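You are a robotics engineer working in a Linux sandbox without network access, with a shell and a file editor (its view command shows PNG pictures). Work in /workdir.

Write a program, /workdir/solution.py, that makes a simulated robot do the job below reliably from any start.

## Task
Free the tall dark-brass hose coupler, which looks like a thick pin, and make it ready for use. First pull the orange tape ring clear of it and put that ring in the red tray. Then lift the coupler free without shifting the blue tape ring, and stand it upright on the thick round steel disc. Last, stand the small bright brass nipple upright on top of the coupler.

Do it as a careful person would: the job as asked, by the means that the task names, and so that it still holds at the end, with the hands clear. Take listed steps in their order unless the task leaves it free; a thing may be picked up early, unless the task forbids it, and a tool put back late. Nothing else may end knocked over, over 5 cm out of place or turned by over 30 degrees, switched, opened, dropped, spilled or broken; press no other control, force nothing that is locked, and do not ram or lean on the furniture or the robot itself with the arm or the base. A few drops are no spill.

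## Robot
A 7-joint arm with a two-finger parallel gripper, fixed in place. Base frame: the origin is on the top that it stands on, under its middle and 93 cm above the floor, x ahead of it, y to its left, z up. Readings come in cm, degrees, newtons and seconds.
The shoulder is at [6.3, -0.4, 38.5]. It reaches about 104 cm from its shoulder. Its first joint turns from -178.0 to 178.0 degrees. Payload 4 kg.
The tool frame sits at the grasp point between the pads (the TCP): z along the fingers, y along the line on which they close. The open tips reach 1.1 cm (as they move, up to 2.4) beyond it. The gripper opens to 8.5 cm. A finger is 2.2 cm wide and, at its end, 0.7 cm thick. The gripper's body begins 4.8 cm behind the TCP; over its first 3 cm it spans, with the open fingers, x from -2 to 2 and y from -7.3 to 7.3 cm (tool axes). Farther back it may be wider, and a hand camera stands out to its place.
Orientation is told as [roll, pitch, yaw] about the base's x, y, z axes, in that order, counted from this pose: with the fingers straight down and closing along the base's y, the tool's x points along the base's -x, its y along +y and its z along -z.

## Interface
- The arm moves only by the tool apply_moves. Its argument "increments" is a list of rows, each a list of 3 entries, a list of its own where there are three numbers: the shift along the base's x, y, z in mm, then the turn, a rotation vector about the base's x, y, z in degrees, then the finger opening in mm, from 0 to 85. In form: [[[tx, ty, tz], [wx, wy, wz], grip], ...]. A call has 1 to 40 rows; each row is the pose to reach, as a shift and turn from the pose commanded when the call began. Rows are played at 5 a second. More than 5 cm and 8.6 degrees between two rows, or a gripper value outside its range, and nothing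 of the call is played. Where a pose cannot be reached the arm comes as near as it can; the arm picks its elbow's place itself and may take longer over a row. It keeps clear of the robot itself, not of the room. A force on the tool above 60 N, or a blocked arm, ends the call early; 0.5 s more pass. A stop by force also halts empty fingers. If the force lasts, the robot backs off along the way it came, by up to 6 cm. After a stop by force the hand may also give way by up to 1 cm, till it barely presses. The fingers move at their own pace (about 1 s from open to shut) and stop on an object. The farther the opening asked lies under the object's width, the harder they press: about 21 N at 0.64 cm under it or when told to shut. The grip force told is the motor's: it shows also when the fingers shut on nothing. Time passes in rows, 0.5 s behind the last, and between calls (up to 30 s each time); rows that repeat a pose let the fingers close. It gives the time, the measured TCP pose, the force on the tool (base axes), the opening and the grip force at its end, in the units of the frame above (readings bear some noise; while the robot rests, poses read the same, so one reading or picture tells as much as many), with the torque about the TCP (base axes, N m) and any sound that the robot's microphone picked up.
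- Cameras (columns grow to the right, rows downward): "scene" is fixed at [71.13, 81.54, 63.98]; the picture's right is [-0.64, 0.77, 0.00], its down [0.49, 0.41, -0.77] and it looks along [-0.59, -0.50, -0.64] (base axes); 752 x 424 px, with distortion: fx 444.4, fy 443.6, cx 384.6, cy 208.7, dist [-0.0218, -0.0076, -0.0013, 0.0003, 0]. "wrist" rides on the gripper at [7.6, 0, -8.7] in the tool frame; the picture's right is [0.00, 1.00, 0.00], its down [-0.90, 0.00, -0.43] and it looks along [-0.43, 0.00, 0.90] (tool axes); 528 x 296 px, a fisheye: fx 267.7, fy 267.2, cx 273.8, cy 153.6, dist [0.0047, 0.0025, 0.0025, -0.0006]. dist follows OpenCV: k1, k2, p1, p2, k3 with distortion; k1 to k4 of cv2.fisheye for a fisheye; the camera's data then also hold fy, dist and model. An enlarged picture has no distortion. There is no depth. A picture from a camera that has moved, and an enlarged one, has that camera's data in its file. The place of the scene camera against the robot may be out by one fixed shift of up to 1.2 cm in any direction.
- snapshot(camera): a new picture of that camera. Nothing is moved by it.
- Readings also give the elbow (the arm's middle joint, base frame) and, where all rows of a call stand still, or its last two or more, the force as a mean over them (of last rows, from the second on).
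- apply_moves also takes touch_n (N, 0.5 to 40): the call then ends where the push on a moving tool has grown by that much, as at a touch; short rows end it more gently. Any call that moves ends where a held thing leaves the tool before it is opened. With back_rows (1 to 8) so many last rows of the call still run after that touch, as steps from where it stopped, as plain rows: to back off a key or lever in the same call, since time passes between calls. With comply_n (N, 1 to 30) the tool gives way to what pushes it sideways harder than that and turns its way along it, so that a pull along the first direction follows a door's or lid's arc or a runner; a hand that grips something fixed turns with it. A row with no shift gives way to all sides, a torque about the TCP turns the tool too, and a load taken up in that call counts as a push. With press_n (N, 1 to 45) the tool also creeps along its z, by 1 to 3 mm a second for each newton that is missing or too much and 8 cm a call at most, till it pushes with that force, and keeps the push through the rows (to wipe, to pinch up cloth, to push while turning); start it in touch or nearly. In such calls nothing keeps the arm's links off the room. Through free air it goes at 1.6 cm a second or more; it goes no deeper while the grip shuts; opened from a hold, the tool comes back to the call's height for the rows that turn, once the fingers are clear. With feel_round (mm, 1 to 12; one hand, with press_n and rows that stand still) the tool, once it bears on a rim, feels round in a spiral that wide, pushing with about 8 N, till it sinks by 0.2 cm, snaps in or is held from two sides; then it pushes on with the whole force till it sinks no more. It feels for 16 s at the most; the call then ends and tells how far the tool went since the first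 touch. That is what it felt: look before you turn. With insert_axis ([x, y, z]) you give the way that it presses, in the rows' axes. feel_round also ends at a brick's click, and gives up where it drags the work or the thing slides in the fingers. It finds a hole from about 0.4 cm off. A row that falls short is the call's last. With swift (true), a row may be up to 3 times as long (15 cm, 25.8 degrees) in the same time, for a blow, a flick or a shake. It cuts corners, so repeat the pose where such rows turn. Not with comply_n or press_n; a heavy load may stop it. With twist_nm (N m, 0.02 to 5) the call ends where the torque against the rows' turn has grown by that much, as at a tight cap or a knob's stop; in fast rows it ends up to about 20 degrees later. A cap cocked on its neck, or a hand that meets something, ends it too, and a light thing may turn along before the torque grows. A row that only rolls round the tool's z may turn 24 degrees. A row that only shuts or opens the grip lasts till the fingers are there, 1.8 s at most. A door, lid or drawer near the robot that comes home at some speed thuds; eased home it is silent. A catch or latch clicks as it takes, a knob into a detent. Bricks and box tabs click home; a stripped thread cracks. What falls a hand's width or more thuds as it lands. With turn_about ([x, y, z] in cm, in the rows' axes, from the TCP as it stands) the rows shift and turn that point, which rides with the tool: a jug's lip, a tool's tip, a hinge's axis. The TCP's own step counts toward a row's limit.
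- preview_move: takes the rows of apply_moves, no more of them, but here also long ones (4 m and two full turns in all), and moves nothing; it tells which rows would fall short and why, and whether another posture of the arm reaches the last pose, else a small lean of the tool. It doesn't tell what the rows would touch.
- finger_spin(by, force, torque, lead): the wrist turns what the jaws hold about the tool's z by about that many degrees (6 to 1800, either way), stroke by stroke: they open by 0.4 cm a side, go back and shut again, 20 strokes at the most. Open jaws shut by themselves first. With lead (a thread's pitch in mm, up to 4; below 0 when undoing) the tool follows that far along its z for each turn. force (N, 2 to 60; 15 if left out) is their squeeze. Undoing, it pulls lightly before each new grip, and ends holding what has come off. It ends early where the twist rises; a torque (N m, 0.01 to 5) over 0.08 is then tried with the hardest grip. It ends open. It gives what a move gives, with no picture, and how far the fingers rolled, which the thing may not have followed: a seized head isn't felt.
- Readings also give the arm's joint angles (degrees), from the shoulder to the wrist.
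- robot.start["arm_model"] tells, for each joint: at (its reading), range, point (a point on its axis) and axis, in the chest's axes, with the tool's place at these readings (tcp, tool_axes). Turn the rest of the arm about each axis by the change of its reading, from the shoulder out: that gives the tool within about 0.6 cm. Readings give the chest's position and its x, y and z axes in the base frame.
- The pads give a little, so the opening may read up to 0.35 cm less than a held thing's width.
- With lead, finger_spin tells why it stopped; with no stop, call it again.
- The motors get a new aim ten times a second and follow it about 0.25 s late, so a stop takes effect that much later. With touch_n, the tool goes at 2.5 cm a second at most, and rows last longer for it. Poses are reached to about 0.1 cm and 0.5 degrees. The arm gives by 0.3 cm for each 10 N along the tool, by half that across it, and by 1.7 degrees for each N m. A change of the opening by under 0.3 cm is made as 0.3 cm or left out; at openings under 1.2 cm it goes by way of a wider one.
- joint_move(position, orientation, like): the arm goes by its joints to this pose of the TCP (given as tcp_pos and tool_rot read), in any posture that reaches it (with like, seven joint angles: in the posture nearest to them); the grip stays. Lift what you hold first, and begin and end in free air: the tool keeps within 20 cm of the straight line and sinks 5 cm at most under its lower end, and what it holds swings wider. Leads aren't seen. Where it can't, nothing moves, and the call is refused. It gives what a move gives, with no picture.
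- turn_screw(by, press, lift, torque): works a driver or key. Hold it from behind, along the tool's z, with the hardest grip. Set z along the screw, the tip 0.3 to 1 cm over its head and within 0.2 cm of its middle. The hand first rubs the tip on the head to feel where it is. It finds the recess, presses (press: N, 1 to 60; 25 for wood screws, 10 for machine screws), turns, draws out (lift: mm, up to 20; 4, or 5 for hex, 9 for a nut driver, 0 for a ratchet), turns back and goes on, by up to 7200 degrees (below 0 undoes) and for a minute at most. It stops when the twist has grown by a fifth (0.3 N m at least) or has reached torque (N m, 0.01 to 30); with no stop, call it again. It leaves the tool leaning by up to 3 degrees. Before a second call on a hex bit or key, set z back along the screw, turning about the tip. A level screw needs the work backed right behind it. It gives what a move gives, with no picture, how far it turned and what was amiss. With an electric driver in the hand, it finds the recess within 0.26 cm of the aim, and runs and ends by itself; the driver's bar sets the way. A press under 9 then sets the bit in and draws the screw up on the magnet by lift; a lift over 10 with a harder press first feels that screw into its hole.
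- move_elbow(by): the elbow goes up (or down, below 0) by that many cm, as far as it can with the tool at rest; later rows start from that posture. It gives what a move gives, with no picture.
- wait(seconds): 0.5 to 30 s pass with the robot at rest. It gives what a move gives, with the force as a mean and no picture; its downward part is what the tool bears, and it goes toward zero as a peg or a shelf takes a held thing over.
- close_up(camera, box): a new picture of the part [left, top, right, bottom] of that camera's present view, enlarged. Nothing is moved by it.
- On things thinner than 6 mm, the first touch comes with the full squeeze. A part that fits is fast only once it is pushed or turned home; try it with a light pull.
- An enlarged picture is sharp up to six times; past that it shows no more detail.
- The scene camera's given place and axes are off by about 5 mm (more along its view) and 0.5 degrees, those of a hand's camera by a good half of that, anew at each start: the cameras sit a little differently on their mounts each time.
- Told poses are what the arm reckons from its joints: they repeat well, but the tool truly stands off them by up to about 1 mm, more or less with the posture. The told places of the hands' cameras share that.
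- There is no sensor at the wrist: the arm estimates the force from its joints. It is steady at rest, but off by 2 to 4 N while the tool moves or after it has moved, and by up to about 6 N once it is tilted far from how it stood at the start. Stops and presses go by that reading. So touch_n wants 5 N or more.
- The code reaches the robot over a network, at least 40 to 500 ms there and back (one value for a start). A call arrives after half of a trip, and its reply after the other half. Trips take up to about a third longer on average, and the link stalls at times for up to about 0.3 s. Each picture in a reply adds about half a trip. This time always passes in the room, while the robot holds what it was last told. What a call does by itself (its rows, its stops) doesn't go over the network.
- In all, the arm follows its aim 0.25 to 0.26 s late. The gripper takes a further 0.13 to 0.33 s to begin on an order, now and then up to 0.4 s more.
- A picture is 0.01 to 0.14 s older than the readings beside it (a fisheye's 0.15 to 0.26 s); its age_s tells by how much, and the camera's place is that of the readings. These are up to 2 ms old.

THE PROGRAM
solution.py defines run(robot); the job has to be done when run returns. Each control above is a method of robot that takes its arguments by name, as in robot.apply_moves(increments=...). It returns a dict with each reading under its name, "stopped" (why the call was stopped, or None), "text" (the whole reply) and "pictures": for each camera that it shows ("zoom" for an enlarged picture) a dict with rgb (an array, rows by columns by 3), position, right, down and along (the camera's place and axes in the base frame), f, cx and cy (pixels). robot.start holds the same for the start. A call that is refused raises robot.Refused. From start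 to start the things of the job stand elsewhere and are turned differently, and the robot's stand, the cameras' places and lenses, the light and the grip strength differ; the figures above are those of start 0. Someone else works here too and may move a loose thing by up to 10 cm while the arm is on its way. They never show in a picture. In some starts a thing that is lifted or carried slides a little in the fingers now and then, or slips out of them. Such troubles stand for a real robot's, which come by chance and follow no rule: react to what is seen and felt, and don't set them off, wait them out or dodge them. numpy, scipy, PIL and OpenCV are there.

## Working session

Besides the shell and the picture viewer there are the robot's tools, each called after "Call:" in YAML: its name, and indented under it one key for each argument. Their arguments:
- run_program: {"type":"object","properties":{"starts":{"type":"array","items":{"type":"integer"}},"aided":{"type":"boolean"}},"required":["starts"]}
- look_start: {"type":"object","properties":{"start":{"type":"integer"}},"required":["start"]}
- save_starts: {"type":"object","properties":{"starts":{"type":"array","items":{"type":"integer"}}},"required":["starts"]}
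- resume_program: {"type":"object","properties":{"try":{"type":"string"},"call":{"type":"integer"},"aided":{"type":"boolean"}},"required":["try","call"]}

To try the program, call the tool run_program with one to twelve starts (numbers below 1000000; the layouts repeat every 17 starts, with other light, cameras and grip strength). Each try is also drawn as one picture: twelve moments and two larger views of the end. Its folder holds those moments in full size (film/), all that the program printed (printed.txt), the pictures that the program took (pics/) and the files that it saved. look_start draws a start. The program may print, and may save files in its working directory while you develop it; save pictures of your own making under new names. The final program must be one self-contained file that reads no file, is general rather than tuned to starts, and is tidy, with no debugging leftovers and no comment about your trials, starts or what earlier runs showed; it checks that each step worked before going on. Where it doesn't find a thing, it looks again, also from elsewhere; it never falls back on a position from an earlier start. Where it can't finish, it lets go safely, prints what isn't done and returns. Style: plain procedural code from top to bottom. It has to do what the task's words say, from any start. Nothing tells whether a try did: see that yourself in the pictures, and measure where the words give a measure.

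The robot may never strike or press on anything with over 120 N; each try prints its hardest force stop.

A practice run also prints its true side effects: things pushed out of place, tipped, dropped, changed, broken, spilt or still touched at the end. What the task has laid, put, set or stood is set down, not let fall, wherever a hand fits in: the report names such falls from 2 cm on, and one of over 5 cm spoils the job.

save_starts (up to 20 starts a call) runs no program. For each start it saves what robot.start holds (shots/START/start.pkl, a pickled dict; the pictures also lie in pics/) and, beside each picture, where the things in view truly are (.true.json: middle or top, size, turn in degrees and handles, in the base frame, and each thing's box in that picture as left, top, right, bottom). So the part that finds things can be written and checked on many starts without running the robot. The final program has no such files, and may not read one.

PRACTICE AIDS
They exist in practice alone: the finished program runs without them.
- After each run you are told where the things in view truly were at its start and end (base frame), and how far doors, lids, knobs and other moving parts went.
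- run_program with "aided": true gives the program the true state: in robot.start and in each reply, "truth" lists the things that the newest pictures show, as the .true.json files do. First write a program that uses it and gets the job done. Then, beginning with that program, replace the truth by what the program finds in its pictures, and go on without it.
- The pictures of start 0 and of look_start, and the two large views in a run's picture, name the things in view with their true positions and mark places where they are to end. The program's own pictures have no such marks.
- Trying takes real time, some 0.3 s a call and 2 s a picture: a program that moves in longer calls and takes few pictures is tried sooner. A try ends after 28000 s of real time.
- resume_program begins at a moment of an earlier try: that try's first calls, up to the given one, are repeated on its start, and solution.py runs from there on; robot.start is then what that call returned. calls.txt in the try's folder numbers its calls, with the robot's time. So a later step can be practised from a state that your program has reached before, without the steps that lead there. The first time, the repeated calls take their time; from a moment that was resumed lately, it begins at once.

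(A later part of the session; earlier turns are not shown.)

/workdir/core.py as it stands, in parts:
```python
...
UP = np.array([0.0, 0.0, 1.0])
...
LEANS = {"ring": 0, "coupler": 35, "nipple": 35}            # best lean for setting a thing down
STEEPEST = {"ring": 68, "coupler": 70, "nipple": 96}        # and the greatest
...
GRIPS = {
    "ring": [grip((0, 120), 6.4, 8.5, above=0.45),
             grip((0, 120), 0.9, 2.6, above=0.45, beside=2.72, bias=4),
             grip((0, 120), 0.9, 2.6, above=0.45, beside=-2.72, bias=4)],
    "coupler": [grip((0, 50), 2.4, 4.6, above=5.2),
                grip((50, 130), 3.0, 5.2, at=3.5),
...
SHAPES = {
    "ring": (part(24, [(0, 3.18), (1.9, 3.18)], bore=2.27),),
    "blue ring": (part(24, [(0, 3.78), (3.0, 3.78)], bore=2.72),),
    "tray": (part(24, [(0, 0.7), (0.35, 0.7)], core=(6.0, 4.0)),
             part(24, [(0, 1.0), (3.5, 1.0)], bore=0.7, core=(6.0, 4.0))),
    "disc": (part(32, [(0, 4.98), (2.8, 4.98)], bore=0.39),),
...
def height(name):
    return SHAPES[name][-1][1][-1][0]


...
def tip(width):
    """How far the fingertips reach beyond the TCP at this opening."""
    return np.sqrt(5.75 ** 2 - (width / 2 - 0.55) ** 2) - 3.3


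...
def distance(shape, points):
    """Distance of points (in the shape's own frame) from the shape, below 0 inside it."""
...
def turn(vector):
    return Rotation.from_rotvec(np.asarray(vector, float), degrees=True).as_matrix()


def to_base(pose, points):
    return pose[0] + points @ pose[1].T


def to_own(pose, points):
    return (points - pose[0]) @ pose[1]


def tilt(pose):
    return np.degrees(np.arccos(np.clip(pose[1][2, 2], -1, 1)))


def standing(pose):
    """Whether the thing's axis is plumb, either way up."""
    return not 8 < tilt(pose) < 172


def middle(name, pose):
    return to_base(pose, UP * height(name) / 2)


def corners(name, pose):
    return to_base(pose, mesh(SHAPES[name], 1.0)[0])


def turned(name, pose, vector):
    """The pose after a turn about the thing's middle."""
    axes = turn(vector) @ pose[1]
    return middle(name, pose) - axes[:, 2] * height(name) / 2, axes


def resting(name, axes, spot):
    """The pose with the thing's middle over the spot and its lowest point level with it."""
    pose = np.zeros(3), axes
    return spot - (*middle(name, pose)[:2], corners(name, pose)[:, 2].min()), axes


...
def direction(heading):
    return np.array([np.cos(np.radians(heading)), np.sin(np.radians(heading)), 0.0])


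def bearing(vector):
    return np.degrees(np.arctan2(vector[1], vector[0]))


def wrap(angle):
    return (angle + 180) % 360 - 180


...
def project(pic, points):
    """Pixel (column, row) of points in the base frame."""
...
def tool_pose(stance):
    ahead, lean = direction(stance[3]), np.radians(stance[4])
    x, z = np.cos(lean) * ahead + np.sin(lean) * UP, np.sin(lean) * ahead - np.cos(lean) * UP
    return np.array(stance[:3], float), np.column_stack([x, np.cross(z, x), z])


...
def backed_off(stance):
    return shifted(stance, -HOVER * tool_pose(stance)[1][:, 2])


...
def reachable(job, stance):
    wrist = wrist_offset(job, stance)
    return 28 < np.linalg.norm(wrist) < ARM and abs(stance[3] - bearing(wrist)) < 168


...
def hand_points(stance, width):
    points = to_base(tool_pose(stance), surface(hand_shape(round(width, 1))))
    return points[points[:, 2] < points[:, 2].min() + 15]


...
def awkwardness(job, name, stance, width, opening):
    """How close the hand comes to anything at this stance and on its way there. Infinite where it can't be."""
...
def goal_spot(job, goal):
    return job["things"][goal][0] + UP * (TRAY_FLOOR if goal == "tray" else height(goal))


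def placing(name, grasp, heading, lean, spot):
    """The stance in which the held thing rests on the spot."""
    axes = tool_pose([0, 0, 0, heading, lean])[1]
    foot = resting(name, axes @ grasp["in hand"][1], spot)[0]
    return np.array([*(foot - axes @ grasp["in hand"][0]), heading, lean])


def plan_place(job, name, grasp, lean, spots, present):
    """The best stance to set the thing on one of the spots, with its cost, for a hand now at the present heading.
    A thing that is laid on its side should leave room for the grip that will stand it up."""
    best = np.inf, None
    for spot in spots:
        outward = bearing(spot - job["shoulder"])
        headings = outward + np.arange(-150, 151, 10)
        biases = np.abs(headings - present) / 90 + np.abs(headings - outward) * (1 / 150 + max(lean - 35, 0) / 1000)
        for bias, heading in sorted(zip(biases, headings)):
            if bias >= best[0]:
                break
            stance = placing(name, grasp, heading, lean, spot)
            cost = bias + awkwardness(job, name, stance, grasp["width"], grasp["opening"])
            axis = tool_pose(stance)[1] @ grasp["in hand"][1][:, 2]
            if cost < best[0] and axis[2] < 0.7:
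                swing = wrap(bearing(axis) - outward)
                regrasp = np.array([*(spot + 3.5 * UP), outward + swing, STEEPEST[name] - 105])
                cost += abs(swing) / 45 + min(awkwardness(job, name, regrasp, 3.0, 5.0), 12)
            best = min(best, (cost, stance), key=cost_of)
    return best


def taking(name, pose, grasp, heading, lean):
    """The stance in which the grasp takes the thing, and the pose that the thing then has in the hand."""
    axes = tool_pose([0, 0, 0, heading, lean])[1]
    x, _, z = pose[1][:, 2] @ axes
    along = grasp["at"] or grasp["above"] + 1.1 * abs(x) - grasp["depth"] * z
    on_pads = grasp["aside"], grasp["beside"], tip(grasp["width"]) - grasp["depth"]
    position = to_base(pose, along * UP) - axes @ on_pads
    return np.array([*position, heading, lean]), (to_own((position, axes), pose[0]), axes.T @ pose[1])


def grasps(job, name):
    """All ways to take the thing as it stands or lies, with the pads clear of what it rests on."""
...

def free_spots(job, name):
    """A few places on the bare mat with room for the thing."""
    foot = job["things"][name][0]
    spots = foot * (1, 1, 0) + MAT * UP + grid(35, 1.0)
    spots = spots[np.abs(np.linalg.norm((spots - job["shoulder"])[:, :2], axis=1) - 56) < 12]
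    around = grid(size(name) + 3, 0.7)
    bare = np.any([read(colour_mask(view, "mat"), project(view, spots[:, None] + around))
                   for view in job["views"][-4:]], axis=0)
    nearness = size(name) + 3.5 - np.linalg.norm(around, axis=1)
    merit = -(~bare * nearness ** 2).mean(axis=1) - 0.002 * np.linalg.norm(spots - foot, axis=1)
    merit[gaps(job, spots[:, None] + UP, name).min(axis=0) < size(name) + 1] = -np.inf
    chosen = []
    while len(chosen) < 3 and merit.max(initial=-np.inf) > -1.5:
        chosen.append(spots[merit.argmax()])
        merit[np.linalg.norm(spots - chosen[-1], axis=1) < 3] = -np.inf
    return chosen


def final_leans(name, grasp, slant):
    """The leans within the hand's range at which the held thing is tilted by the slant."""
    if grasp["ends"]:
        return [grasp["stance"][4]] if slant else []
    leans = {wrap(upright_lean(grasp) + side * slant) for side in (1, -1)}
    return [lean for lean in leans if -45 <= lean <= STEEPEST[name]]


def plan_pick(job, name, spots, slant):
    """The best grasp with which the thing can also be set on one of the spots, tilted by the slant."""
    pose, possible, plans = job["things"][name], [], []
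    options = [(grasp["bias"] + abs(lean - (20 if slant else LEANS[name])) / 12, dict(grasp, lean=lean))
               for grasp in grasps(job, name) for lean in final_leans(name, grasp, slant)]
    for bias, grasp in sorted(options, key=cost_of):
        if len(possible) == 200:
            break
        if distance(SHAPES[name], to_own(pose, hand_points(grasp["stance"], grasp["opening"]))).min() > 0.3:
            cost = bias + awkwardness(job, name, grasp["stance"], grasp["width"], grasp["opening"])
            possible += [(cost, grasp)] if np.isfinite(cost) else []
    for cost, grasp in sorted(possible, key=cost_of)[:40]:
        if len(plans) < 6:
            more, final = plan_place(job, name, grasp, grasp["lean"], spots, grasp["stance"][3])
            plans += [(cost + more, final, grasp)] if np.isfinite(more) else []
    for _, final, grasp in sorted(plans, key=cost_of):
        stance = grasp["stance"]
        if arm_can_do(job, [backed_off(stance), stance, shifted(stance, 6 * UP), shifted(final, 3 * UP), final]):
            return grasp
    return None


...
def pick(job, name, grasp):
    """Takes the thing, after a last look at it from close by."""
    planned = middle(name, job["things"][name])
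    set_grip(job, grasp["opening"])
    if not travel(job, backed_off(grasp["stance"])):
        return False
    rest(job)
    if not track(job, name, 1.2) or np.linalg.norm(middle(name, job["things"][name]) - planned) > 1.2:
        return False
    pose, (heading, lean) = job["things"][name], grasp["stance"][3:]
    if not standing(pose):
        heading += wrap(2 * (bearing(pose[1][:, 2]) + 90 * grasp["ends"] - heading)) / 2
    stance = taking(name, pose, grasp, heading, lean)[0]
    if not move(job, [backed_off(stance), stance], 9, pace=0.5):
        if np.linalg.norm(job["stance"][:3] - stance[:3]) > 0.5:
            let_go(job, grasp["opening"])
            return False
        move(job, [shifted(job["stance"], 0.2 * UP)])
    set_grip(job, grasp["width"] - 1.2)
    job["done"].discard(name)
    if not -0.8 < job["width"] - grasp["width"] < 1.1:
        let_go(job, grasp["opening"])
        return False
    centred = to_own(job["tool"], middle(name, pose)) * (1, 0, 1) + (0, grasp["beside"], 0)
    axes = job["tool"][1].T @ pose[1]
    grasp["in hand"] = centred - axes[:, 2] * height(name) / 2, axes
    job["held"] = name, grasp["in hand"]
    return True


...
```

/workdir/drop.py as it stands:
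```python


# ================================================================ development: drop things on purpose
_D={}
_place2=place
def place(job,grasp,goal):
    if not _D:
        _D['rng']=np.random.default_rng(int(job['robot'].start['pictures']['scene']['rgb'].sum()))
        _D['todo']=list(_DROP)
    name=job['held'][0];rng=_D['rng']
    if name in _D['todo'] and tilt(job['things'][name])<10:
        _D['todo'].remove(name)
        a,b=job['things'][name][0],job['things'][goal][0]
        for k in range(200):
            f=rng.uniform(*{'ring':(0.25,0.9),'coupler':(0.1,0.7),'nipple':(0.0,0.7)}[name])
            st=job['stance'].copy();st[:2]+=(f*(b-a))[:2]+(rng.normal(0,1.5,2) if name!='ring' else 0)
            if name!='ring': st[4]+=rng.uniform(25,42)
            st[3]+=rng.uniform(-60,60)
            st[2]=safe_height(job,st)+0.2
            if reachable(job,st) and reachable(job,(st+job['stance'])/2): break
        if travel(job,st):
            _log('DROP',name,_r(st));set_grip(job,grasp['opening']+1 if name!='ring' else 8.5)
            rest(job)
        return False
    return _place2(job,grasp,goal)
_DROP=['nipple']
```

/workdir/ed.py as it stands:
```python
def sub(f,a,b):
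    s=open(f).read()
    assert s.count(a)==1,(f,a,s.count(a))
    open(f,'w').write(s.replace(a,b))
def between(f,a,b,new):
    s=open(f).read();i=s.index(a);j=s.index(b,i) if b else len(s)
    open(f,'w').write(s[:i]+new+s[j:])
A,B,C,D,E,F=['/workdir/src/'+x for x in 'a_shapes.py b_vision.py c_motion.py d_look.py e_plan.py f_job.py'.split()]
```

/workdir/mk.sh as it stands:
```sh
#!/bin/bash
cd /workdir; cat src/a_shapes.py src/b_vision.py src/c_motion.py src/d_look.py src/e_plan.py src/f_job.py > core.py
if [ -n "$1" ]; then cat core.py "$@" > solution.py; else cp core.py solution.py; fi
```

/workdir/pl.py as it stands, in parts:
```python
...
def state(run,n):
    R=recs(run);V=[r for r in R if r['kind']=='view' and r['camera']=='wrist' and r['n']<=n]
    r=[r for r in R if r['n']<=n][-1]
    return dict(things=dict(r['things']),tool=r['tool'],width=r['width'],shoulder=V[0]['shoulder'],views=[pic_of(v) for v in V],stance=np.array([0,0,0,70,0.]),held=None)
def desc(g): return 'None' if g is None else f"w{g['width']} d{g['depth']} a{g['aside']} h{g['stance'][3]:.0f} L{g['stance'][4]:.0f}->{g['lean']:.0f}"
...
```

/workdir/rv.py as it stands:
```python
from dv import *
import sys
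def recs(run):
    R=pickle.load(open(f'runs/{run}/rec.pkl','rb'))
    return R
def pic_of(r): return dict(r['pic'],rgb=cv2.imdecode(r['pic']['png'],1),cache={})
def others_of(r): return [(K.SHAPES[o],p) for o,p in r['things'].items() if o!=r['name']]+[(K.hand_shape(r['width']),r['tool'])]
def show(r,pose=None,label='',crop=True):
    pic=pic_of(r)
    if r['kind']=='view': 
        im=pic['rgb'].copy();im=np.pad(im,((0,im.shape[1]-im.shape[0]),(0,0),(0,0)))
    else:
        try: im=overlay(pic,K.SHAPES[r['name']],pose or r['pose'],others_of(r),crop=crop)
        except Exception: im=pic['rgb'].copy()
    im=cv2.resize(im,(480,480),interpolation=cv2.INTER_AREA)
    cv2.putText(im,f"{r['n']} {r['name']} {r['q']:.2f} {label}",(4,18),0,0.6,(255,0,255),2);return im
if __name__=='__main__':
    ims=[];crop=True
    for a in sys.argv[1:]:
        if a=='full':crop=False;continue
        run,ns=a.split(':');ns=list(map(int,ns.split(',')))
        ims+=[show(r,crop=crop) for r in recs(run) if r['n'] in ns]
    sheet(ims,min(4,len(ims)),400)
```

```bash
cd /workdir && cat > pl2.py <<'EOF'
from pl import *
from collections import Counter
J=state('011_start10',132)
print({k:v[0].round(1) for k,v in J['things'].items()},J['shoulder'])
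def why(xy,yaw,sl=105):
    job=dict(J,things=dict(J['things']));name='nipple'
    pose=job['things']['nipple']=K.resting('nipple',K.turn(K.UP*yaw)@K.turn([0,sl,0]),np.array([*xy,0.3]))
    G=list(K.grasps(job,name));O=[dict(g,lean=l) for g in G for l in K.final_leans(name,g,0)]
    c=Counter();ex={}
    for g in O:
        st=g['stance']
        if K.distance(K.SHAPES[name],K.to_own(pose,K.hand_points(st,g['opening']))).min()<=0.3: k='self'
        elif not K.reachable(job,K.backed_off(st)): k='reach'
        else:
            a=K.awkwardness(job,name,st,g['width'],g['opening'])
            if not np.isfinite(a): k='hit'
            else:
                m,f=K.plan_place(job,name,g,g['lean'],[K.goal_spot(job,'coupler')],st[3])
                k='ok' if np.isfinite(m) else 'noplace'
        c[k]+=1;ex.setdefault(k,desc(g))
    print(xy,f"r{np.linalg.norm(xy-J['shoulder'][:2]):.0f} out{K.bearing(np.array(xy)-J['shoulder'][:2]):.0f}",yaw,len(G),len(O),dict(c),ex)
for xy in ((38,60),(30,57),(20,60),(12,66)):
    for yaw in (0,60,105,150): why(xy,yaw)
EOF
OMP_NUM_THREADS=1 timeout 500 python pl2.py
```

```text
{'tray': array([ 2.8, 55.2,  0.3]), 'ring': array([ 2.8, 55.2,  0.8]), 'disc': array([31.4, 68.2,  0.3]), 'nipple': array([43.5, 68.4,  1.2]), 'coupler': array([31.4, 68.3,  3. ]), 'blue ring': array([19.7, 55.2,  0.3])} [ 6.22 -0.51 38.47]
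(38, 60) r68 out62 0 1156 0 {} {}
(38, 60) r68 out62 60 902 0 {} {}
(38, 60) r68 out62 105 1134 0 {} {}
(38, 60) r68 out62 150 1097 121 {'reach': 5, 'noplace': 103, 'ok': 13} {'reach': 'w2.2 d0.7 a0.68 h150 L-26->79', 'noplace': 'w2.2 d0.7 a0.68 h150 L-24->81', 'ok': 'w2.2 d0.33 a-0.68 h150 L-20->85'}
(30, 57) r62 out68 0 1594 147 {'reach': 14, 'noplace': 120, 'ok': 13} {'reach': 'w2.2 d0.7 a0.68 h0 L-32->73', 'noplace': 'w2.2 d0.7 a0.68 h0 L-28->77', 'ok': 'w2.2 d0.33 a-0.68 h0 L-20->85'}
(30, 57) r62 out68 60 1109 60 {'reach': 14, 'noplace': 39, 'ok': 7} {'reach': 'w2.2 d0.7 a0.4 h60 L-16->89', 'noplace': 'w2.2 d0.7 a0.4 h60 L-14->91', 'ok': 'w2.2 d0.55 a-0.68 h60 L-12->93'}
(30, 57) r62 out68 105 1506 83 {'reach': 18, 'noplace': 56, 'ok': 9} {'reach': 'w2.2 d0.7 a0.68 h105 L-20->85', 'noplace': 'w2.2 d0.7 a0.4 h105 L-16->89', 'ok': 'w2.2 d0.42 a-0.68 h105 L-14->91'}
(30, 57) r62 out68 150 1442 182 {'noplace': 169, 'ok': 13} {'noplace': 'w2.2 d0.7 a0.68 h150 L-40->65', 'ok': 'w2.2 d0.33 a-0.68 h150 L-20->85'}
(20, 60) r62 out77 0 1625 182 {'reach': 14, 'hit': 168} {'reach': 'w2.2 d0.7 a0.68 h0 L-40->65', 'hit': 'w2.2 d0.7 a0.68 h0 L-36->69'}
(20, 60) r62 out77 60 1516 63 {'reach': 13, 'hit': 50} {'reach': 'w2.2 d0.7 a0.4 h60 L-16->89', 'hit': 'w2.2 d0.7 a0.4 h60 L-14->91'}
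(20, 60) r62 out77 105 1510 75 {'reach': 15, 'hit': 60} {'reach': 'w2.2 d0.7 a0.4 h105 L-18->87', 'hit': 'w2.2 d0.7 a0.4 h105 L-16->89'}
(20, 60) r62 out77 150 1634 167 {'reach': 15, 'hit': 152} {'reach': 'w2.2 d0.7 a0.68 h150 L-36->69', 'hit': 'w2.2 d0.7 a0.68 h150 L-32->73'}
(12, 66) r67 out85 0 1250 144 {'reach': 9, 'noplace': 122, 'ok': 13} {'reach': 'w2.2 d0.7 a0.68 h0 L-30->75', 'noplace': 'w2.2 d0.7 a0.68 h0 L-28->77', 'ok': 'w2.2 d0.33 a-0.68 h0 L-20->85'}
(12, 66) r67 out85 60 1270 0 {} {}
(12, 66) r67 out85 105 1290 0 {} {}
(12, 66) r67 out85 150 1324 54 {'reach': 10, 'noplace': 37, 'ok': 7} {'reach': 'w2.2 d0.7 a0.68 h150 L-16->89', 'noplace': 'w2.2 d0.7 a0.4 h150 L-14->91', 'ok': 'w2.2 d0.55 a-0.68 h150 L-12->93'}
```

```bash
cd /workdir && python - <<'EOF'
from ed import *
sub(E,'''regrasp = np.array([*(spot + 3.5 * UP), outward + swing, STEEPEST[name] - 105])''','''regrasp = np.array([*(spot + 3.5 * UP), outward + swing, -16])''')
between(E,'def taking(','def free_spots','''def skew(pose, grasp, heading):
    """The angle by which closing fingers turn a lying thing, as they bring it into line with themselves."""
    return 0 if standing(pose) else wrap(2 * (heading - bearing(pose[1][:, 2]) - 90 * grasp["ends"])) / 2


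def taking(name, pose, grasp, heading, lean):
    """The stance in which the grasp takes the thing, and the pose that the thing then has in the hand."""
    axes, pose = tool_pose([0, 0, 0, heading, lean])[1], turned(name, pose, UP * skew(pose, grasp, heading))
    x, _, z = pose[1][:, 2] @ axes
    along = grasp["at"] or grasp["above"] + 1.1 * abs(x) - grasp["depth"] * z
    on_pads = grasp["aside"], grasp["beside"], tip(grasp["width"]) - grasp["depth"]
    position = to_base(pose, along * UP) - axes @ on_pads
    return np.array([*position, heading, lean]), (to_own((position, axes), pose[0]), axes.T @ pose[1])


def grasps(job, name):
    """All ways to take the thing as it stands or lies, with the pads clear of what it rests on."""
    pose = job["things"][name]
    outward, floor = bearing(pose[0] - job["shoulder"]), corners(name, pose)[:, 2].min()
    for kind in GRIPS[name]:
        if not kind["tilts"][0] <= tilt(pose) <= kind["tilts"][1]:
            continue
        sides = bearing(pose[1][:, 2]) - outward + 90 * kind["ends"] + np.array([0, 22, -22, 180, 202, 158])
        swings = np.arange(-150, 151, 15) if standing(pose) else wrap(sides)
        depths, asides = (1.0, 0.6, 0.3), (0,)
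        if kind["at"]:
            depths, asides = (1.0, 0.75, 0.55, 0.42), (0, -0.4, 0.4, -0.68, 0.68)
        for swing, lean, aside in product(swings, range(-40, 61, 2 if kind["at"] else 5), asides):
            drop = tip(kind["width"]) * np.cos(np.radians(lean)) + 1.1 * abs(np.sin(np.radians(lean)))
            for depth in depths:
                bias = abs(swing) / 90 + abs(skew(pose, kind, outward + swing)) / 8
                bias += kind["bias"] + 2 * (2 - depth - min(depth, 1.1 - abs(aside)))
                grasp = dict(kind, depth=depth, aside=aside, bias=bias)
                grasp["stance"], grasp["in hand"] = taking(name, pose, grasp, outward + swing, lean)
                if not reachable(job, grasp["stance"]):
                    break
                if grasp["stance"][2] - drop > floor + 0.11:
                    yield grasp


''')
sub(E,"(20 if slant else LEANS[name])","(0 if slant else LEANS[name])")
sub(F,'''    pose, (heading, lean) = job["things"][name], grasp["stance"][3:]
    if not standing(pose):
        heading += wrap(2 * (bearing(pose[1][:, 2]) + 90 * grasp["ends"] - heading)) / 2
    stance = taking(name, pose, grasp, heading, lean)[0]
''','''    stance, in_hand = taking(name, job["things"][name], grasp, *grasp["stance"][3:])
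''')
sub(F,'''    centred = to_own(job["tool"], middle(name, pose)) * (1, 0, 1) + (0, grasp["beside"], 0)
    axes = job["tool"][1].T @ pose[1]
    grasp["in hand"] = centred - axes[:, 2] * height(name) / 2, axes
    job["held"] = name, grasp["in hand"]
''','''    grasp["in hand"] = in_hand[0] + to_own(job["tool"], stance[:3]) * (1, 0, 1), in_hand[1]
    job["held"] = name, grasp["in hand"]
''')
EOF
./mk.sh && head -20 rv.py && OMP_NUM_THREADS=1 timeout 570 python pl.py
```

```text
from dv import *
import sys
def recs(run):
    R=pickle.load(open(f'runs/{run}/rec.pkl','rb'))
    return R
def pic_of(r): return dict(r['pic'],rgb=cv2.imdecode(r['pic']['png'],1),cache={})
def others_of(r): return [(K.SHAPES[o],p) for o,p in r['things'].items() if o!=r['name']]+[(K.hand_shape(r['width']),r['tool'])]
def show(r,pose=None,label='',crop=True):
    pic=pic_of(r)
    if r['kind']=='view': 
        im=pic['rgb'].copy();im=np.pad(im,((0,im.shape[1]-im.shape[0]),(0,0),(0,0)))
    else:
        try: im=overlay(pic,K.SHAPES[r['name']],pose or r['pose'],others_of(r),crop=crop)
        except Exception: im=pic['rgb'].copy()
    im=cv2.resize(im,(480,480),interpolation=cv2.INTER_AREA)
    cv2.putText(im,f"{r['n']} {r['name']} {r['q']:.2f} {label}",(4,18),0,0.6,(255,0,255),2);return im
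if __name__=='__main__':
    ims=[];crop=True
    for a in sys.argv[1:]:
        if a=='full':crop=False;continue
(38, 60) r68 yaw0 t105: lay    w2.2 d0.42 a0.68 h0 L-6->-1 to [14. 65.] then w2.2 d0.55 a-0.4 h12 L-10->95 17s
(38, 60) r68 yaw60 t105: lay    w2.2 d0.42 a0.68 h60 L-4->1 to [ 7. 67.] then None 14s
(38, 60) r68 yaw105 t105: lay    w2.2 d0.42 a0.68 h105 L-6->-1 to [15. 66.] then None 14s
(38, 60) r68 yaw150 t105: lay    w2.2 d0.42 a0.68 h150 L-6->-1 to [17. 65.] then w2.2 d0.42 a-0.68 h152 L-10->95 20s
(38, 60) r68 yaw200 t105: lay    w2.2 d0.42 a-0.68 h20 L6->1 to [12. 66.] then None 24s
(38, 60) r68 yaw240 t105: direct w2.2 d0.42 a-0.68 h60 L60->-45 3s
(38, 60) r68 yaw285 t105: lay    w2.2 d0.42 a-0.68 h105 L6->1 to [12. 66.] then None 22s
(38, 60) r68 yaw330 t105: lay    w2.2 d0.42 a0.68 h-30 L-4->1 to [13. 66.] then None 21s
(43, 67) r77 yaw0 t105: lay    w2.2 d0.42 a-0.68 h22 L16->21 to [15. 65.] then w2.2 d0.55 a-0.4 h12 L-10->95 10s
(43, 67) r77 yaw60 t105: lay    w2.2 d0.42 a-0.68 h60 L12->17 to [ 7. 67.] then None 9s
(43, 67) r77 yaw105 t105: lay    w2.2 d0.42 a-0.68 h105 L18->23 to [17. 65.] then None 7s
(43, 67) r77 yaw150 t105: lay    w3.0 d0.42 a-0.68 h60 L14->14 to [15. 65.] then w2.2 d0.42 a-0.68 h152 L-10->95 8s
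(43, 67) r77 yaw200 t105: lay    w2.2 d0.42 a-0.68 h20 L20->15 to [11. 66.] then None 18s
(43, 67) r77 yaw240 t105: lay    w2.2 d0.42 a-0.68 h60 L16->11 to [11. 67.] then w2.2 d0.55 a-0.4 h167 L-10->95 19s
(43, 67) r77 yaw285 t105: lay    w2.2 d0.42 a-0.68 h105 L22->17 to [16. 65.] then None 20s
(43, 67) r77 yaw330 t105: lay    w3.0 d0.42 a-0.68 h60 L14->14 to [15. 66.] then None 11s
(43, 77) r86 yaw0 t105: lay    w3.0 d0.42 a-0.68 h90 L36->36 to [16. 64.] then w2.2 d0.55 a-0.4 h12 L-10->95 10s
(43, 77) r86 yaw60 t105: lay    w2.2 d0.42 a-0.68 h60 L30->35 to [10. 67.] then None 9s
(43, 77) r86 yaw105 t105: lay    w2.2 d0.42 a-0.68 h105 L50->55 to [14. 66.] then None 9s
(43, 77) r86 yaw150 t105: lay    w3.0 d0.42 a-0.68 h60 L32->32 to [15. 65.] then w2.2 d0.42 a-0.68 h152 L-10->95 8s
(43, 77) r86 yaw200 t105: lay    w2.2 d0.42 a-0.68 h42 L38->33 to [14. 66.] then None 10s
(43, 77) r86 yaw240 t105: direct w2.2 d0.42 a-0.68 h82 L60->-45 2s
(43, 77) r86 yaw285 t105: direct w2.2 d0.42 a-0.68 h83 L60->-45 2s
(43, 77) r86 yaw330 t105: lay    w3.0 d0.42 a-0.68 h60 L32->32 to [15. 65.] then None 10s
(49, 76) r88 yaw0 t105: lay    w3.0 d0.42 a-0.68 h90 L46->46 to [16. 64.] then None 8s
(49, 76) r88 yaw60 t105: lay    w2.2 d0.42 a-0.68 h60 L34->39 to [14. 66.] then None 10s
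(49, 76) r88 yaw105 t105: lay    w2.2 d0.42 a-0.68 h83 L38->43 to [15. 66.] then None 9s
(49, 76) r88 yaw150 t105: lay    w3.0 d0.42 a-0.68 h60 L36->36 to [20. 65.] then None 9s
(49, 76) r88 yaw200 t105: direct w2.2 d0.42 a-0.68 h42 L60->-45 1s
(49, 76) r88 yaw240 t105: direct w2.2 d0.42 a-0.68 h60 L60->-45 1s
(49, 76) r88 yaw285 t105: direct w2.2 d0.42 a-0.68 h83 L60->-45 1s
(49, 76) r88 yaw330 t105: lay    w3.0 d0.42 a-0.68 h60 L36->36 to [15. 65.] then None 8s
(43, 77) r86 yaw0 t180: lay    w2.1 d0.6 a0 h95 L55->-25 to [16. 65.] then w2.2 d0.42 a-0.68 h11 L-10->95 8s
(49, 76) r88 yaw0 t180: lay    w2.1 d0.6 a0 h46 L60->-20 to [17. 65.] then w2.2 d0.55 a-0.4 h152 L-10->95 8s
(43, 77) r86 yaw30 t90: lay    w2.2 d0.42 a-0.68 h52 L30->30 to [14. 65.] then w2.2 d0.42 a-0.68 h12 L-10->95 9s
```

```bash
cd /workdir && cat > pl3.py <<'EOF'
from pl import *
J=state('011_start10',132)
job=dict(J,things=dict(J['things']));name='nipple'
job['things']['nipple']=K.resting('nipple',K.turn(K.UP*60)@K.turn([0,105,0]),np.array([43,67,0.]))
sp=K.free_spots(job,name);print(sp)
for s in sp:
    out=K.bearing(s-job['shoulder'])
    print(s,np.linalg.norm((s-job['shoulder'])[:2]).round(),[(sw,round(K.awkwardness(job,name,np.array([*(s+3.5*K.UP),out+sw,-16]),3,5),1)) for sw in range(-150,151,20)])
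im=job['views'][-1]['rgb'].copy()
ims=[]
for v in job['views'][-6:]:
    im=v['rgb'].copy()
    for s in sp:
        p=K.project(v,s);cv2.circle(im,tuple(int(x) for x in p),4,(255,0,255),1)
    for r in (50,56,62):
        for a in range(30,130,2):
            p=K.project(v,job['shoulder']*(1,1,0)+r*K.direction(a));cv2.circle(im,tuple(int(x) for x in p),1,(0,255,0),-1)
    ims.append(im)
cv2.imwrite('m.png',np.vstack([np.hstack(ims[i:i+2]) for i in (0,2,4)])[...,::-1])
EOF
OMP_NUM_THREADS=1 timeout 500 python pl3.py
```

```text
[array([14.27555563, 65.74522554,  0.3       ]), array([11.27555563, 66.74522554,  0.3       ]), array([ 8.27555563, 66.74522554,  0.3       ])]
[14.27555563 65.74522554  0.3       ] 67.0 [(-150, np.float64(0.2)), (-130, np.float64(0.2)), (-110, np.float64(0.2)), (-90, np.float64(0.2)), (-70, inf), (-50, inf), (-30, inf), (-10, inf), (10, inf), (30, inf), (50, inf), (70, inf), (90, np.float64(0.2)), (110, np.float64(0.2)), (130, np.float64(0.2)), (150, np.float64(0.2))]
[11.27555563 66.74522554  0.3       ] 67.0 [(-150, np.float64(0.2)), (-130, np.float64(0.2)), (-110, np.float64(0.2)), (-90, np.float64(0.2)), (-70, inf), (-50, inf), (-30, inf), (-10, inf), (10, inf), (30, inf), (50, inf), (70, inf), (90, np.float64(0.2)), (110, np.float64(0.2)), (130, np.float64(0.2)), (150, np.float64(0.2))]
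[ 8.27555563 66.74522554  0.3       ] 67.0 [(-150, np.float64(0.2)), (-130, np.float64(0.2)), (-110, np.float64(0.2)), (-90, np.float64(0.2)), (-70, inf), (-50, inf), (-30, inf), (-10, inf), (10, inf), (30, inf), (50, inf), (70, inf), (90, np.float64(0.2)), (110, np.float64(0.2)), (130, np.float64(0.2)), (150, np.float64(0.2))]
```

View /workdir/m.png

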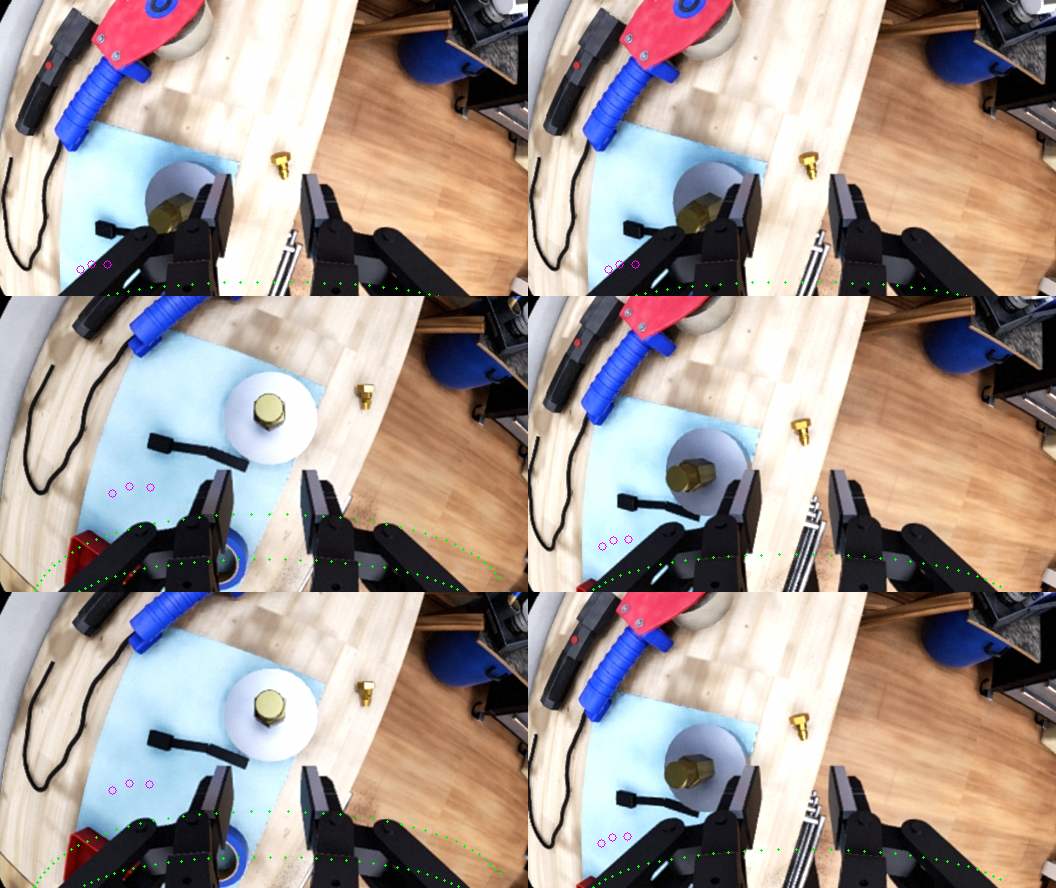

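```bash
cd /workdir && python - <<'EOF'
from ed import *
sub(E,'''def skew(pose''','''def pads_above(stance, width, level):
    lean = np.radians(stance[4])
    return stance[2] - tip(width) * np.cos(lean) - 1.1 * abs(np.sin(lean)) > level + 0.11


def skew(pose''')
sub(E,'''            drop = tip(kind["width"]) * np.cos(np.radians(lean)) + 1.1 * abs(np.sin(np.radians(lean)))
''','')
sub(E,'''grasp["stance"][2] - drop > floor + 0.11:''','''pads_above(grasp["stance"], kind["width"], floor):''')
sub(E,'''kind["bias"] + 2 * (2 - depth''','''kind["bias"] + 4 * (2 - depth''')
sub(E,'''    """The leans within the hand's range at which the held thing is tilted by the slant."""''',
'''    """The leans within the hand's range at which the held thing can be set down, tilted by the slant."""''')
sub(E,'''    return [lean for lean in leans if -45 <= lean <= STEEPEST[name]]''',
'''    return [lean for lean in leans if -45 <= lean <= STEEPEST[name]
            and pads_above(placing(name, grasp, 0, lean, np.zeros(3)), grasp["width"], 0)]''')
EOF
./mk.sh && OMP_NUM_THREADS=1 timeout 570 python pl.py
```

```text
(38, 60) r68 yaw0 t105: direct w2.2 d0.42 a-0.68 h-22 L-14->91 3s
(38, 60) r68 yaw60 t105: lay    w2.2 d0.75 a0.4 h60 L-4->1 to [ 7. 67.] then w2.2 d0.42 a-0.68 h8 L-14->91 13s
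(38, 60) r68 yaw105 t105: lay    w2.2 d0.75 a0 h105 L-4->1 to [14. 66.] then w2.2 d0.42 a-0.68 h164 L-16->89 12s
(38, 60) r68 yaw150 t105: direct w2.2 d0.42 a-0.68 h150 L-14->91 3s
(38, 60) r68 yaw200 t105: direct w2.2 d0.42 a-0.68 h200 L-14->91 3s
(38, 60) r68 yaw240 t105: direct w2.2 d0.42 a-0.68 h-98 L-12->93 2s
(38, 60) r68 yaw285 t105: direct w2.2 d0.42 a-0.68 h-75 L-14->91 2s
(38, 60) r68 yaw330 t105: direct w2.2 d0.42 a-0.68 h-30 L-14->91 2s
(43, 67) r77 yaw0 t105: lay    w2.2 d0.42 a-0.68 h22 L16->21 to [15. 65.] then w2.2 d0.42 a-0.68 h12 L-14->91 8s
(43, 67) r77 yaw60 t105: lay    w2.2 d0.42 a-0.68 h60 L12->17 to [ 7. 67.] then w2.2 d0.42 a-0.68 h8 L-14->91 9s
(43, 67) r77 yaw105 t105: lay    w2.2 d0.42 a-0.68 h105 L18->23 to [17. 65.] then w2.2 d0.42 a-0.68 h161 L-16->89 7s
(43, 67) r77 yaw150 t105: lay    w3.0 d0.42 a-0.68 h60 L14->14 to [15. 65.] then w2.2 d0.42 a-0.68 h152 L-14->91 7s
(43, 67) r77 yaw200 t105: direct w2.2 d0.42 a-0.68 h222 L-16->89 1s
(43, 67) r77 yaw240 t105: direct w2.2 d0.42 a-0.68 h-98 L-14->91 1s
(43, 67) r77 yaw285 t105: direct w2.2 d0.42 a-0.68 h-97 L-14->91 1s
(43, 67) r77 yaw330 t105: lay    w3.0 d0.42 a-0.68 h60 L14->14 to [15. 66.] then w2.2 d0.42 a-0.68 h3 L-14->91 9s
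(43, 77) r86 yaw0 t105: lay    w3.0 d0.42 a-0.68 h90 L36->36 to [16. 64.] then w2.2 d0.42 a-0.68 h12 L-14->91 6s
(43, 77) r86 yaw60 t105: lay    w2.2 d0.42 a-0.68 h60 L30->35 to [10. 67.] then w2.2 d0.42 a-0.68 h6 L-14->91 7s
(43, 77) r86 yaw105 t105: lay    w2.2 d0.55 a-0.68 h105 L50->55 to [14. 66.] then w2.2 d0.42 a-0.68 h1 L-14->91 8s
(43, 77) r86 yaw150 t105: lay    w3.0 d0.42 a-0.68 h60 L32->32 to [15. 65.] then w2.2 d0.42 a-0.68 h152 L-14->91 7s
(43, 77) r86 yaw200 t105: lay    w2.2 d0.42 a-0.68 h42 L38->33 to [14. 66.] then w2.2 d0.42 a-0.68 h174 L-16->89 7s
(43, 77) r86 yaw240 t105: lay    w2.2 d0.42 a-0.68 h60 L34->29 to [13. 66.] then w2.2 d0.42 a-0.68 h174 L-16->89 8s
(43, 77) r86 yaw285 t105: lay    w2.2 d0.42 a-0.68 h83 L36->31 to [11. 66.] then w2.2 d0.42 a-0.68 h176 L-16->89 8s
(43, 77) r86 yaw330 t105: lay    w3.0 d0.42 a-0.68 h60 L32->32 to [15. 65.] then w2.2 d0.42 a-0.68 h3 L-14->91 7s
(49, 76) r88 yaw0 t105: lay    w3.0 d0.42 a-0.68 h90 L46->46 to [16. 64.] then w2.2 d0.42 a-0.68 h2 L-14->91 6s
(49, 76) r88 yaw60 t105: lay    w2.2 d0.42 a-0.68 h60 L34->39 to [14. 66.] then w2.2 d0.42 a-0.68 h2 L-14->91 7s
(49, 76) r88 yaw105 t105: lay    w2.2 d0.42 a-0.68 h83 L38->43 to [15. 66.] then w2.2 d0.42 a-0.68 h1 L-14->91 6s
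(49, 76) r88 yaw150 t105: lay    w3.0 d0.42 a-0.68 h60 L36->36 to [20. 65.] then w2.2 d0.42 a-0.68 h158 L-16->89 6s
(49, 76) r88 yaw200 t105: lay    w2.2 d0.42 a-0.68 h42 L42->37 to [18. 65.] then w2.2 d0.42 a-0.68 h180 L-16->89 7s
(49, 76) r88 yaw240 t105: lay    w2.2 d0.42 a-0.68 h60 L38->33 to [20. 65.] then w2.2 d0.42 a-0.68 h168 L-16->89 8s
(49, 76) r88 yaw285 t105: lay    w2.2 d0.42 a-0.68 h83 L42->37 to [16. 65.] then w2.2 d0.42 a-0.68 h-19 L-14->91 6s
(49, 76) r88 yaw330 t105: lay    w3.0 d0.42 a-0.68 h60 L36->36 to [15. 65.] then w2.2 d0.42 a-0.68 h3 L-14->91 8s
(43, 77) r86 yaw0 t180: lay    w2.1 d0.6 a0 h95 L60->-20 to [16. 65.] then w2.2 d0.42 a-0.68 h11 L-14->91 4s
(49, 76) r88 yaw0 t180: lay    w2.1 d0.6 a0 h91 L60->-20 to [15. 65.] then w2.2 d0.42 a-0.68 h12 L-14->91 4s
(43, 77) r86 yaw30 t90: lay    w2.2 d0.42 a-0.68 h52 L30->30 to [14. 65.] then w2.2 d0.42 a-0.68 h12 L-14->91 6s
```

```bash
cd /workdir && python - <<'EOF'
from ed import *
sub(E,'''                bias += kind["bias"] + 4 * (2 - depth - min(depth, 1.1 - abs(aside)))
''','''                bias += kind["bias"] + 8 * (1 - depth) + 2 * abs(aside)
''')
EOF
echo "ATTEMPTS=8" >> drop.py; ./mk.sh harness.py drop.py
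```

```text
(no output)
```

Call:
run_program:
  starts: [2,4,5,10]
  aided: true

```text
start 2: the program ran to its end; ended at 337 s after 182 calls; force stops 0; side effects: none; picture: runs/013_start2/film.png
truly, at the start (base frame, cm): nineteen millimetre orange insulating tape middle [23.3, 58.7, 4.2], turned -45.0 degrees; red sorting tray middle [6.3, 58.7, 2.1], turned -45.0 degrees; hose coupler middle [23.3, 58.7, 3.8], turned -45.0 degrees; steel flange middle [35.0, 71.8, 1.7], turned -45.0 degrees; hose nipple middle [46.3, 78.6, 1.5], turned -51.0 degrees; thirty millimetre blue insulating tape middle [23.3, 58.7, 1.8], turned -45.0 degrees; spot lamp switch middle [-27.2, 61.1, 37.8], turned to 50.0 degrees (shut 0.0, open 50.0); battery pack middle [-4.6, 36.4, 4.6], turned 45.0 degrees; battery holder middle [-4.6, 36.4, 1.0], turned 45.0 degrees; battery charger middle [-25.5, 46.7, 3.0], turned 45.0 degrees; moisture meter switch middle [-15.3, 24.3, 3.2], turned to -0.0 degrees (shut 0.0, open 50.0); moisture meter middle [-18.1, 26.6, 1.2], turned 135.0 degrees; battery charger plug middle [-41.5, 51.3, 13.0], turned 45.0 degrees
truly, at the end (base frame, cm): nineteen millimetre orange insulating tape middle [6.3, 58.7, 1.7], turned -38.0 degrees; red sorting tray middle [6.3, 58.7, 2.1], turned -45.0 degrees; hose coupler middle [35.0, 71.9, 6.6], turned -51.0 degrees; steel flange middle [35.0, 71.8, 1.7], turned -45.0 degrees; hose nipple middle [35.1, 72.0, 11.6], turned 140.0 degrees; thirty millimetre blue insulating tape middle [23.3, 58.7, 1.8], turned -45.0 degrees; battery pack middle [-4.6, 36.4, 4.6], turned 45.0 degrees; battery holder middle [-4.6, 36.4, 1.0], turned 45.0 degrees; repair mat middle [19.8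, 67.2, 0.2], turned -43.0 degrees; spot lamp switch middle [-27.2, 61.1, 37.8], turned to 50.0 degrees (shut 0.0, open 50.0); strap buckle middle [25.6, 71.2, 1.0], turned -35.0 degrees; battery charger middle [-25.5, 46.7, 3.0], turned 45.0 degrees; moisture meter middle [-18.1, 26.6, 1.2], turned 135.0 degrees; first bench drawer middle [14.4, 59.8, -14.0], slid to 0.0 (shut 0.0, open 39.7); black cable middle [6.7, 83.3, 0.5]
truly, parts that move: spot lamp switch turns from 0 (shut) to 50 (open) degrees: 50 at the start, 50 to 50 on the way, 50 at the end; moisture meter switch turns from 0 (shut) to 50 (open) degrees: -0 at the start, -0 to -0 on the way, -0 at the end; first bench drawer slides from 0 (shut) to 397 (open) mm: 0 at the start, 0 to 0 on the way, 0 at the end; second bench drawer slides from 0 (shut) to 397 (open) mm: 0 at the start, 0 to 0 on the way, 0 at the end; third bench drawer slides from 0 (shut) to 397 (open) mm: 0 at the start, 0 to 0 on the way, 0 at the end

start 4: the program ran to its end; ended at 246 s after 160 calls; force stops 0; side effects: none; picture: runs/013_start4/film.png
truly, at the start (base frame, cm): nineteen millimetre orange insulating tape middle [19.8, 55.2, 4.2], turned -45.0 degrees; red sorting tray middle [2.8, 55.2, 2.1], turned -45.0 degrees; hose coupler middle [19.8, 55.2, 3.8], turned -45.0 degrees; steel flange middle [31.4, 68.2, 1.7], turned -45.0 degrees; hose nipple middle [36.7, 62.5, 1.5], turned 94.0 degrees; thirty millimetre blue insulating tape middle [19.8, 55.2, 1.8], turned -45.0 degrees; repair mat middle [16.2, 63.6, 0.2], turned -43.0 degrees; battery pack middle [-8.1, 32.9, 4.6], turned 45.0 degrees; strap buckle middle [22.0, 67.6, 1.0], turned -35.0 degrees; battery holder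 middle [-8.1, 32.9, 1.0], turned 45.0 degrees
truly, at the end (base frame, cm): nineteen millimetre orange insulating tape middle [2.7, 55.2, 1.7], turned -37.0 degrees; red sorting tray middle [2.8, 55.2, 2.1], turned -45.0 degrees; hose coupler middle [31.4, 68.3, 6.6], turned -51.0 degrees; steel flange middle [31.4, 68.2, 1.7], turned -45.0 degrees; hose nipple middle [36.5, 65.1, 1.5], turned 101.0 degrees; thirty millimetre blue insulating tape middle [19.8, 55.2, 1.8], turned -45.0 degrees; strap buckle middle [22.0, 67.6, 1.0], turned -35.0 degrees; repair mat middle [16.2, 63.6, 0.2], turned -43.0 degrees; tape dispenser middle [32.4, 87.4, 3.6], turned 19.0 degrees; black screwdriver middle [22.2, 66.0, -14.0], turned 133.0 degrees; orange screwdriver middle [18.5, 61.6, -14.0], turned 139.0 degrees; torch middle [19.4, 94.3, 2.3], turned 24.0 degrees; black cable middle [3.2, 79.8, 0.5]
truly, parts that move: first bench drawer slides from 0 (shut) to 397 (open) mm: 0 at the start, 0 to 0 on the way, 0 at the end; second bench drawer slides from 0 (shut) to 397 (open) mm: 0 at the start, 0 to 0 on the way, 0 at the end; spot lamp switch turns from 0 (shut) to 50 (open) degrees: 50 at the start, 50 to 50 on the way, 50 at the end; moisture meter switch turns from 0 (shut) to 50 (open) degrees: -0 at the start, -0 to -0 on the way, -0 at the end
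Not done: the nipple is not set down on the coupler.

start 5: the program ran to its end; ended at 273 s after 185 calls; force stops 0; side effects: air nipple tipped; air nipple was dropped, not set down; picture: runs/013_start5/film.png
truly, at the start (base frame, cm): nineteen millimetre orange insulating tape middle [19.8, 55.2, 4.2], turned -45.0 degrees; red sorting tray middle [2.8, 55.2, 2.1], turned -45.0 degrees; hose coupler middle [19.8, 55.2, 3.8], turned -45.0 degrees; steel flange middle [31.4, 68.2, 1.7], turned -45.0 degrees; hose nipple middle [39.2, 64.9, 1.5], turned -16.0 degrees; thirty millimetre blue insulating tape middle [19.8, 55.2, 1.8], turned -45.0 degrees; battery pack middle [-8.1, 32.9, 4.6], turned 45.0 degrees; repair mat middle [16.2, 63.6, 0.2], turned -43.0 degrees; battery holder middle [-8.1, 32.9, 1.0], turned 45.0 degrees
truly, at the end (base frame, cm): nineteen millimetre orange insulating tape middle [2.8, 55.1, 1.7], turned -33.0 degrees; red sorting tray middle [2.8, 55.2, 2.1], turned -45.0 degrees; hose coupler middle [31.4, 68.3, 6.6], turned -52.0 degrees; steel flange middle [31.4, 68.3, 1.7], turned -45.0 degrees; hose nipple middle [35.8, 73.8, 0.9], turned -115.0 degrees; thirty millimetre blue insulating tape middle [19.8, 55.2, 1.8], turned -45.0 degrees; strap buckle middle [22.0, 67.6, 1.0], turned -35.0 degrees; tape dispenser middle [32.4, 87.4, 3.6], turned 19.0 degrees; repair mat middle [16.2, 63.6, 0.2], turned -43.0 degrees; torch middle [19.4, 94.3, 2.3], turned 24.0 degrees; black screwdriver middle [22.2, 66.0, -14.0], turned 133.0 degrees; black cable middle [3.2, 79.8, 0.5]; clamp jaw middle [53.1, 97.3, 0.8], turned -40.0 degrees; orange screwdriver middle [18.5, 61.6, -14.0], turned 139.0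 degrees
truly, parts that move: first bench drawer slides from 0 (shut) to 397 (open) mm: 0 at the start, 0 to 0 on the way, 0 at the end; second bench drawer slides from 0 (shut) to 397 (open) mm: 0 at the start, 0 to 0 on the way, 0 at the end; moisture meter switch turns from 0 (shut) to 50 (open) degrees: -0 at the start, -0 to -0 on the way, -0 at the end
Not done: the nipple is not set down on the coupler.

start 10: the program ran to its end; ended at 194 s after 143 calls; force stops 0; side effects: none; picture: runs/013_start10/film.png
truly, at the start (base frame, cm): nineteen millimetre orange insulating tape middle [19.8, 55.2, 4.2], turned -45.0 degrees; red sorting tray middle [2.8, 55.2, 2.1], turned -45.0 degrees; hose coupler middle [19.8, 55.2, 3.8], turned -45.0 degrees; steel flange middle [31.5, 68.2, 1.7], turned -45.0 degrees; hose nipple middle [49.0, 75.0, 1.5], turned 108.0 degrees; thirty millimetre blue insulating tape middle [19.8, 55.2, 1.8], turned -45.0 degrees
truly, at the end (base frame, cm): nineteen millimetre orange insulating tape middle [2.7, 55.2, 1.7], turned -35.0 degrees; red sorting tray middle [2.8, 55.2, 2.1], turned -45.0 degrees; hose coupler middle [31.5, 68.3, 6.6], turned -51.0 degrees; steel flange middle [31.5, 68.2, 1.7], turned -45.0 degrees; hose nipple middle [52.7, 83.9, 1.5], turned 115.0 degrees; thirty millimetre blue insulating tape middle [19.8, 55.2, 1.8], turned -45.0 degrees; tape dispenser middle [32.4, 87.4, 3.6], turned 19.0 degrees; right-hand work glove middle [67.6, 99.8, 28.5]; clamp jaw middle [53.1, 97.3, 0.8], turned -40.0 degrees; strap buckle middle [22.1, 67.6, 1.0], turned -35.0 degrees; fan heater middle [71.0, 103.2, 13.9], turned 45.0 degrees; torch middle [19.5, 94.3, 2.3], turned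 24.0 degrees; repair mat middle [16.3, 63.6, 0.2], turned -43.0 degrees; cable tie packet middle [46.0, 109.6, 0.7], turned 27.0 degrees
truly, parts that move: first bench drawer slides from 0 (shut) to 397 (open) mm: 0 at the start, 0 to 0 on the way, 0 at the end; second bench drawer slides from 0 (shut) to 397 (open) mm: 0 at the start, 0 to 0 on the way, 0 at the end; spot lamp switch turns from 0 (shut) to 50 (open) degrees: 50 at the start, 50 to 50 on the way, 50 at the end; moisture meter switch turns from 0 (shut) to 50 (open) degrees: -0 at the start, -0 to -0 on the way, -0 at the end; third bench drawer slides from 0 (shut) to 397 (open) mm: 0 at the start, 0 to 0 on the way, 0 at the end
Not done: the nipple is not set down on the coupler.
```

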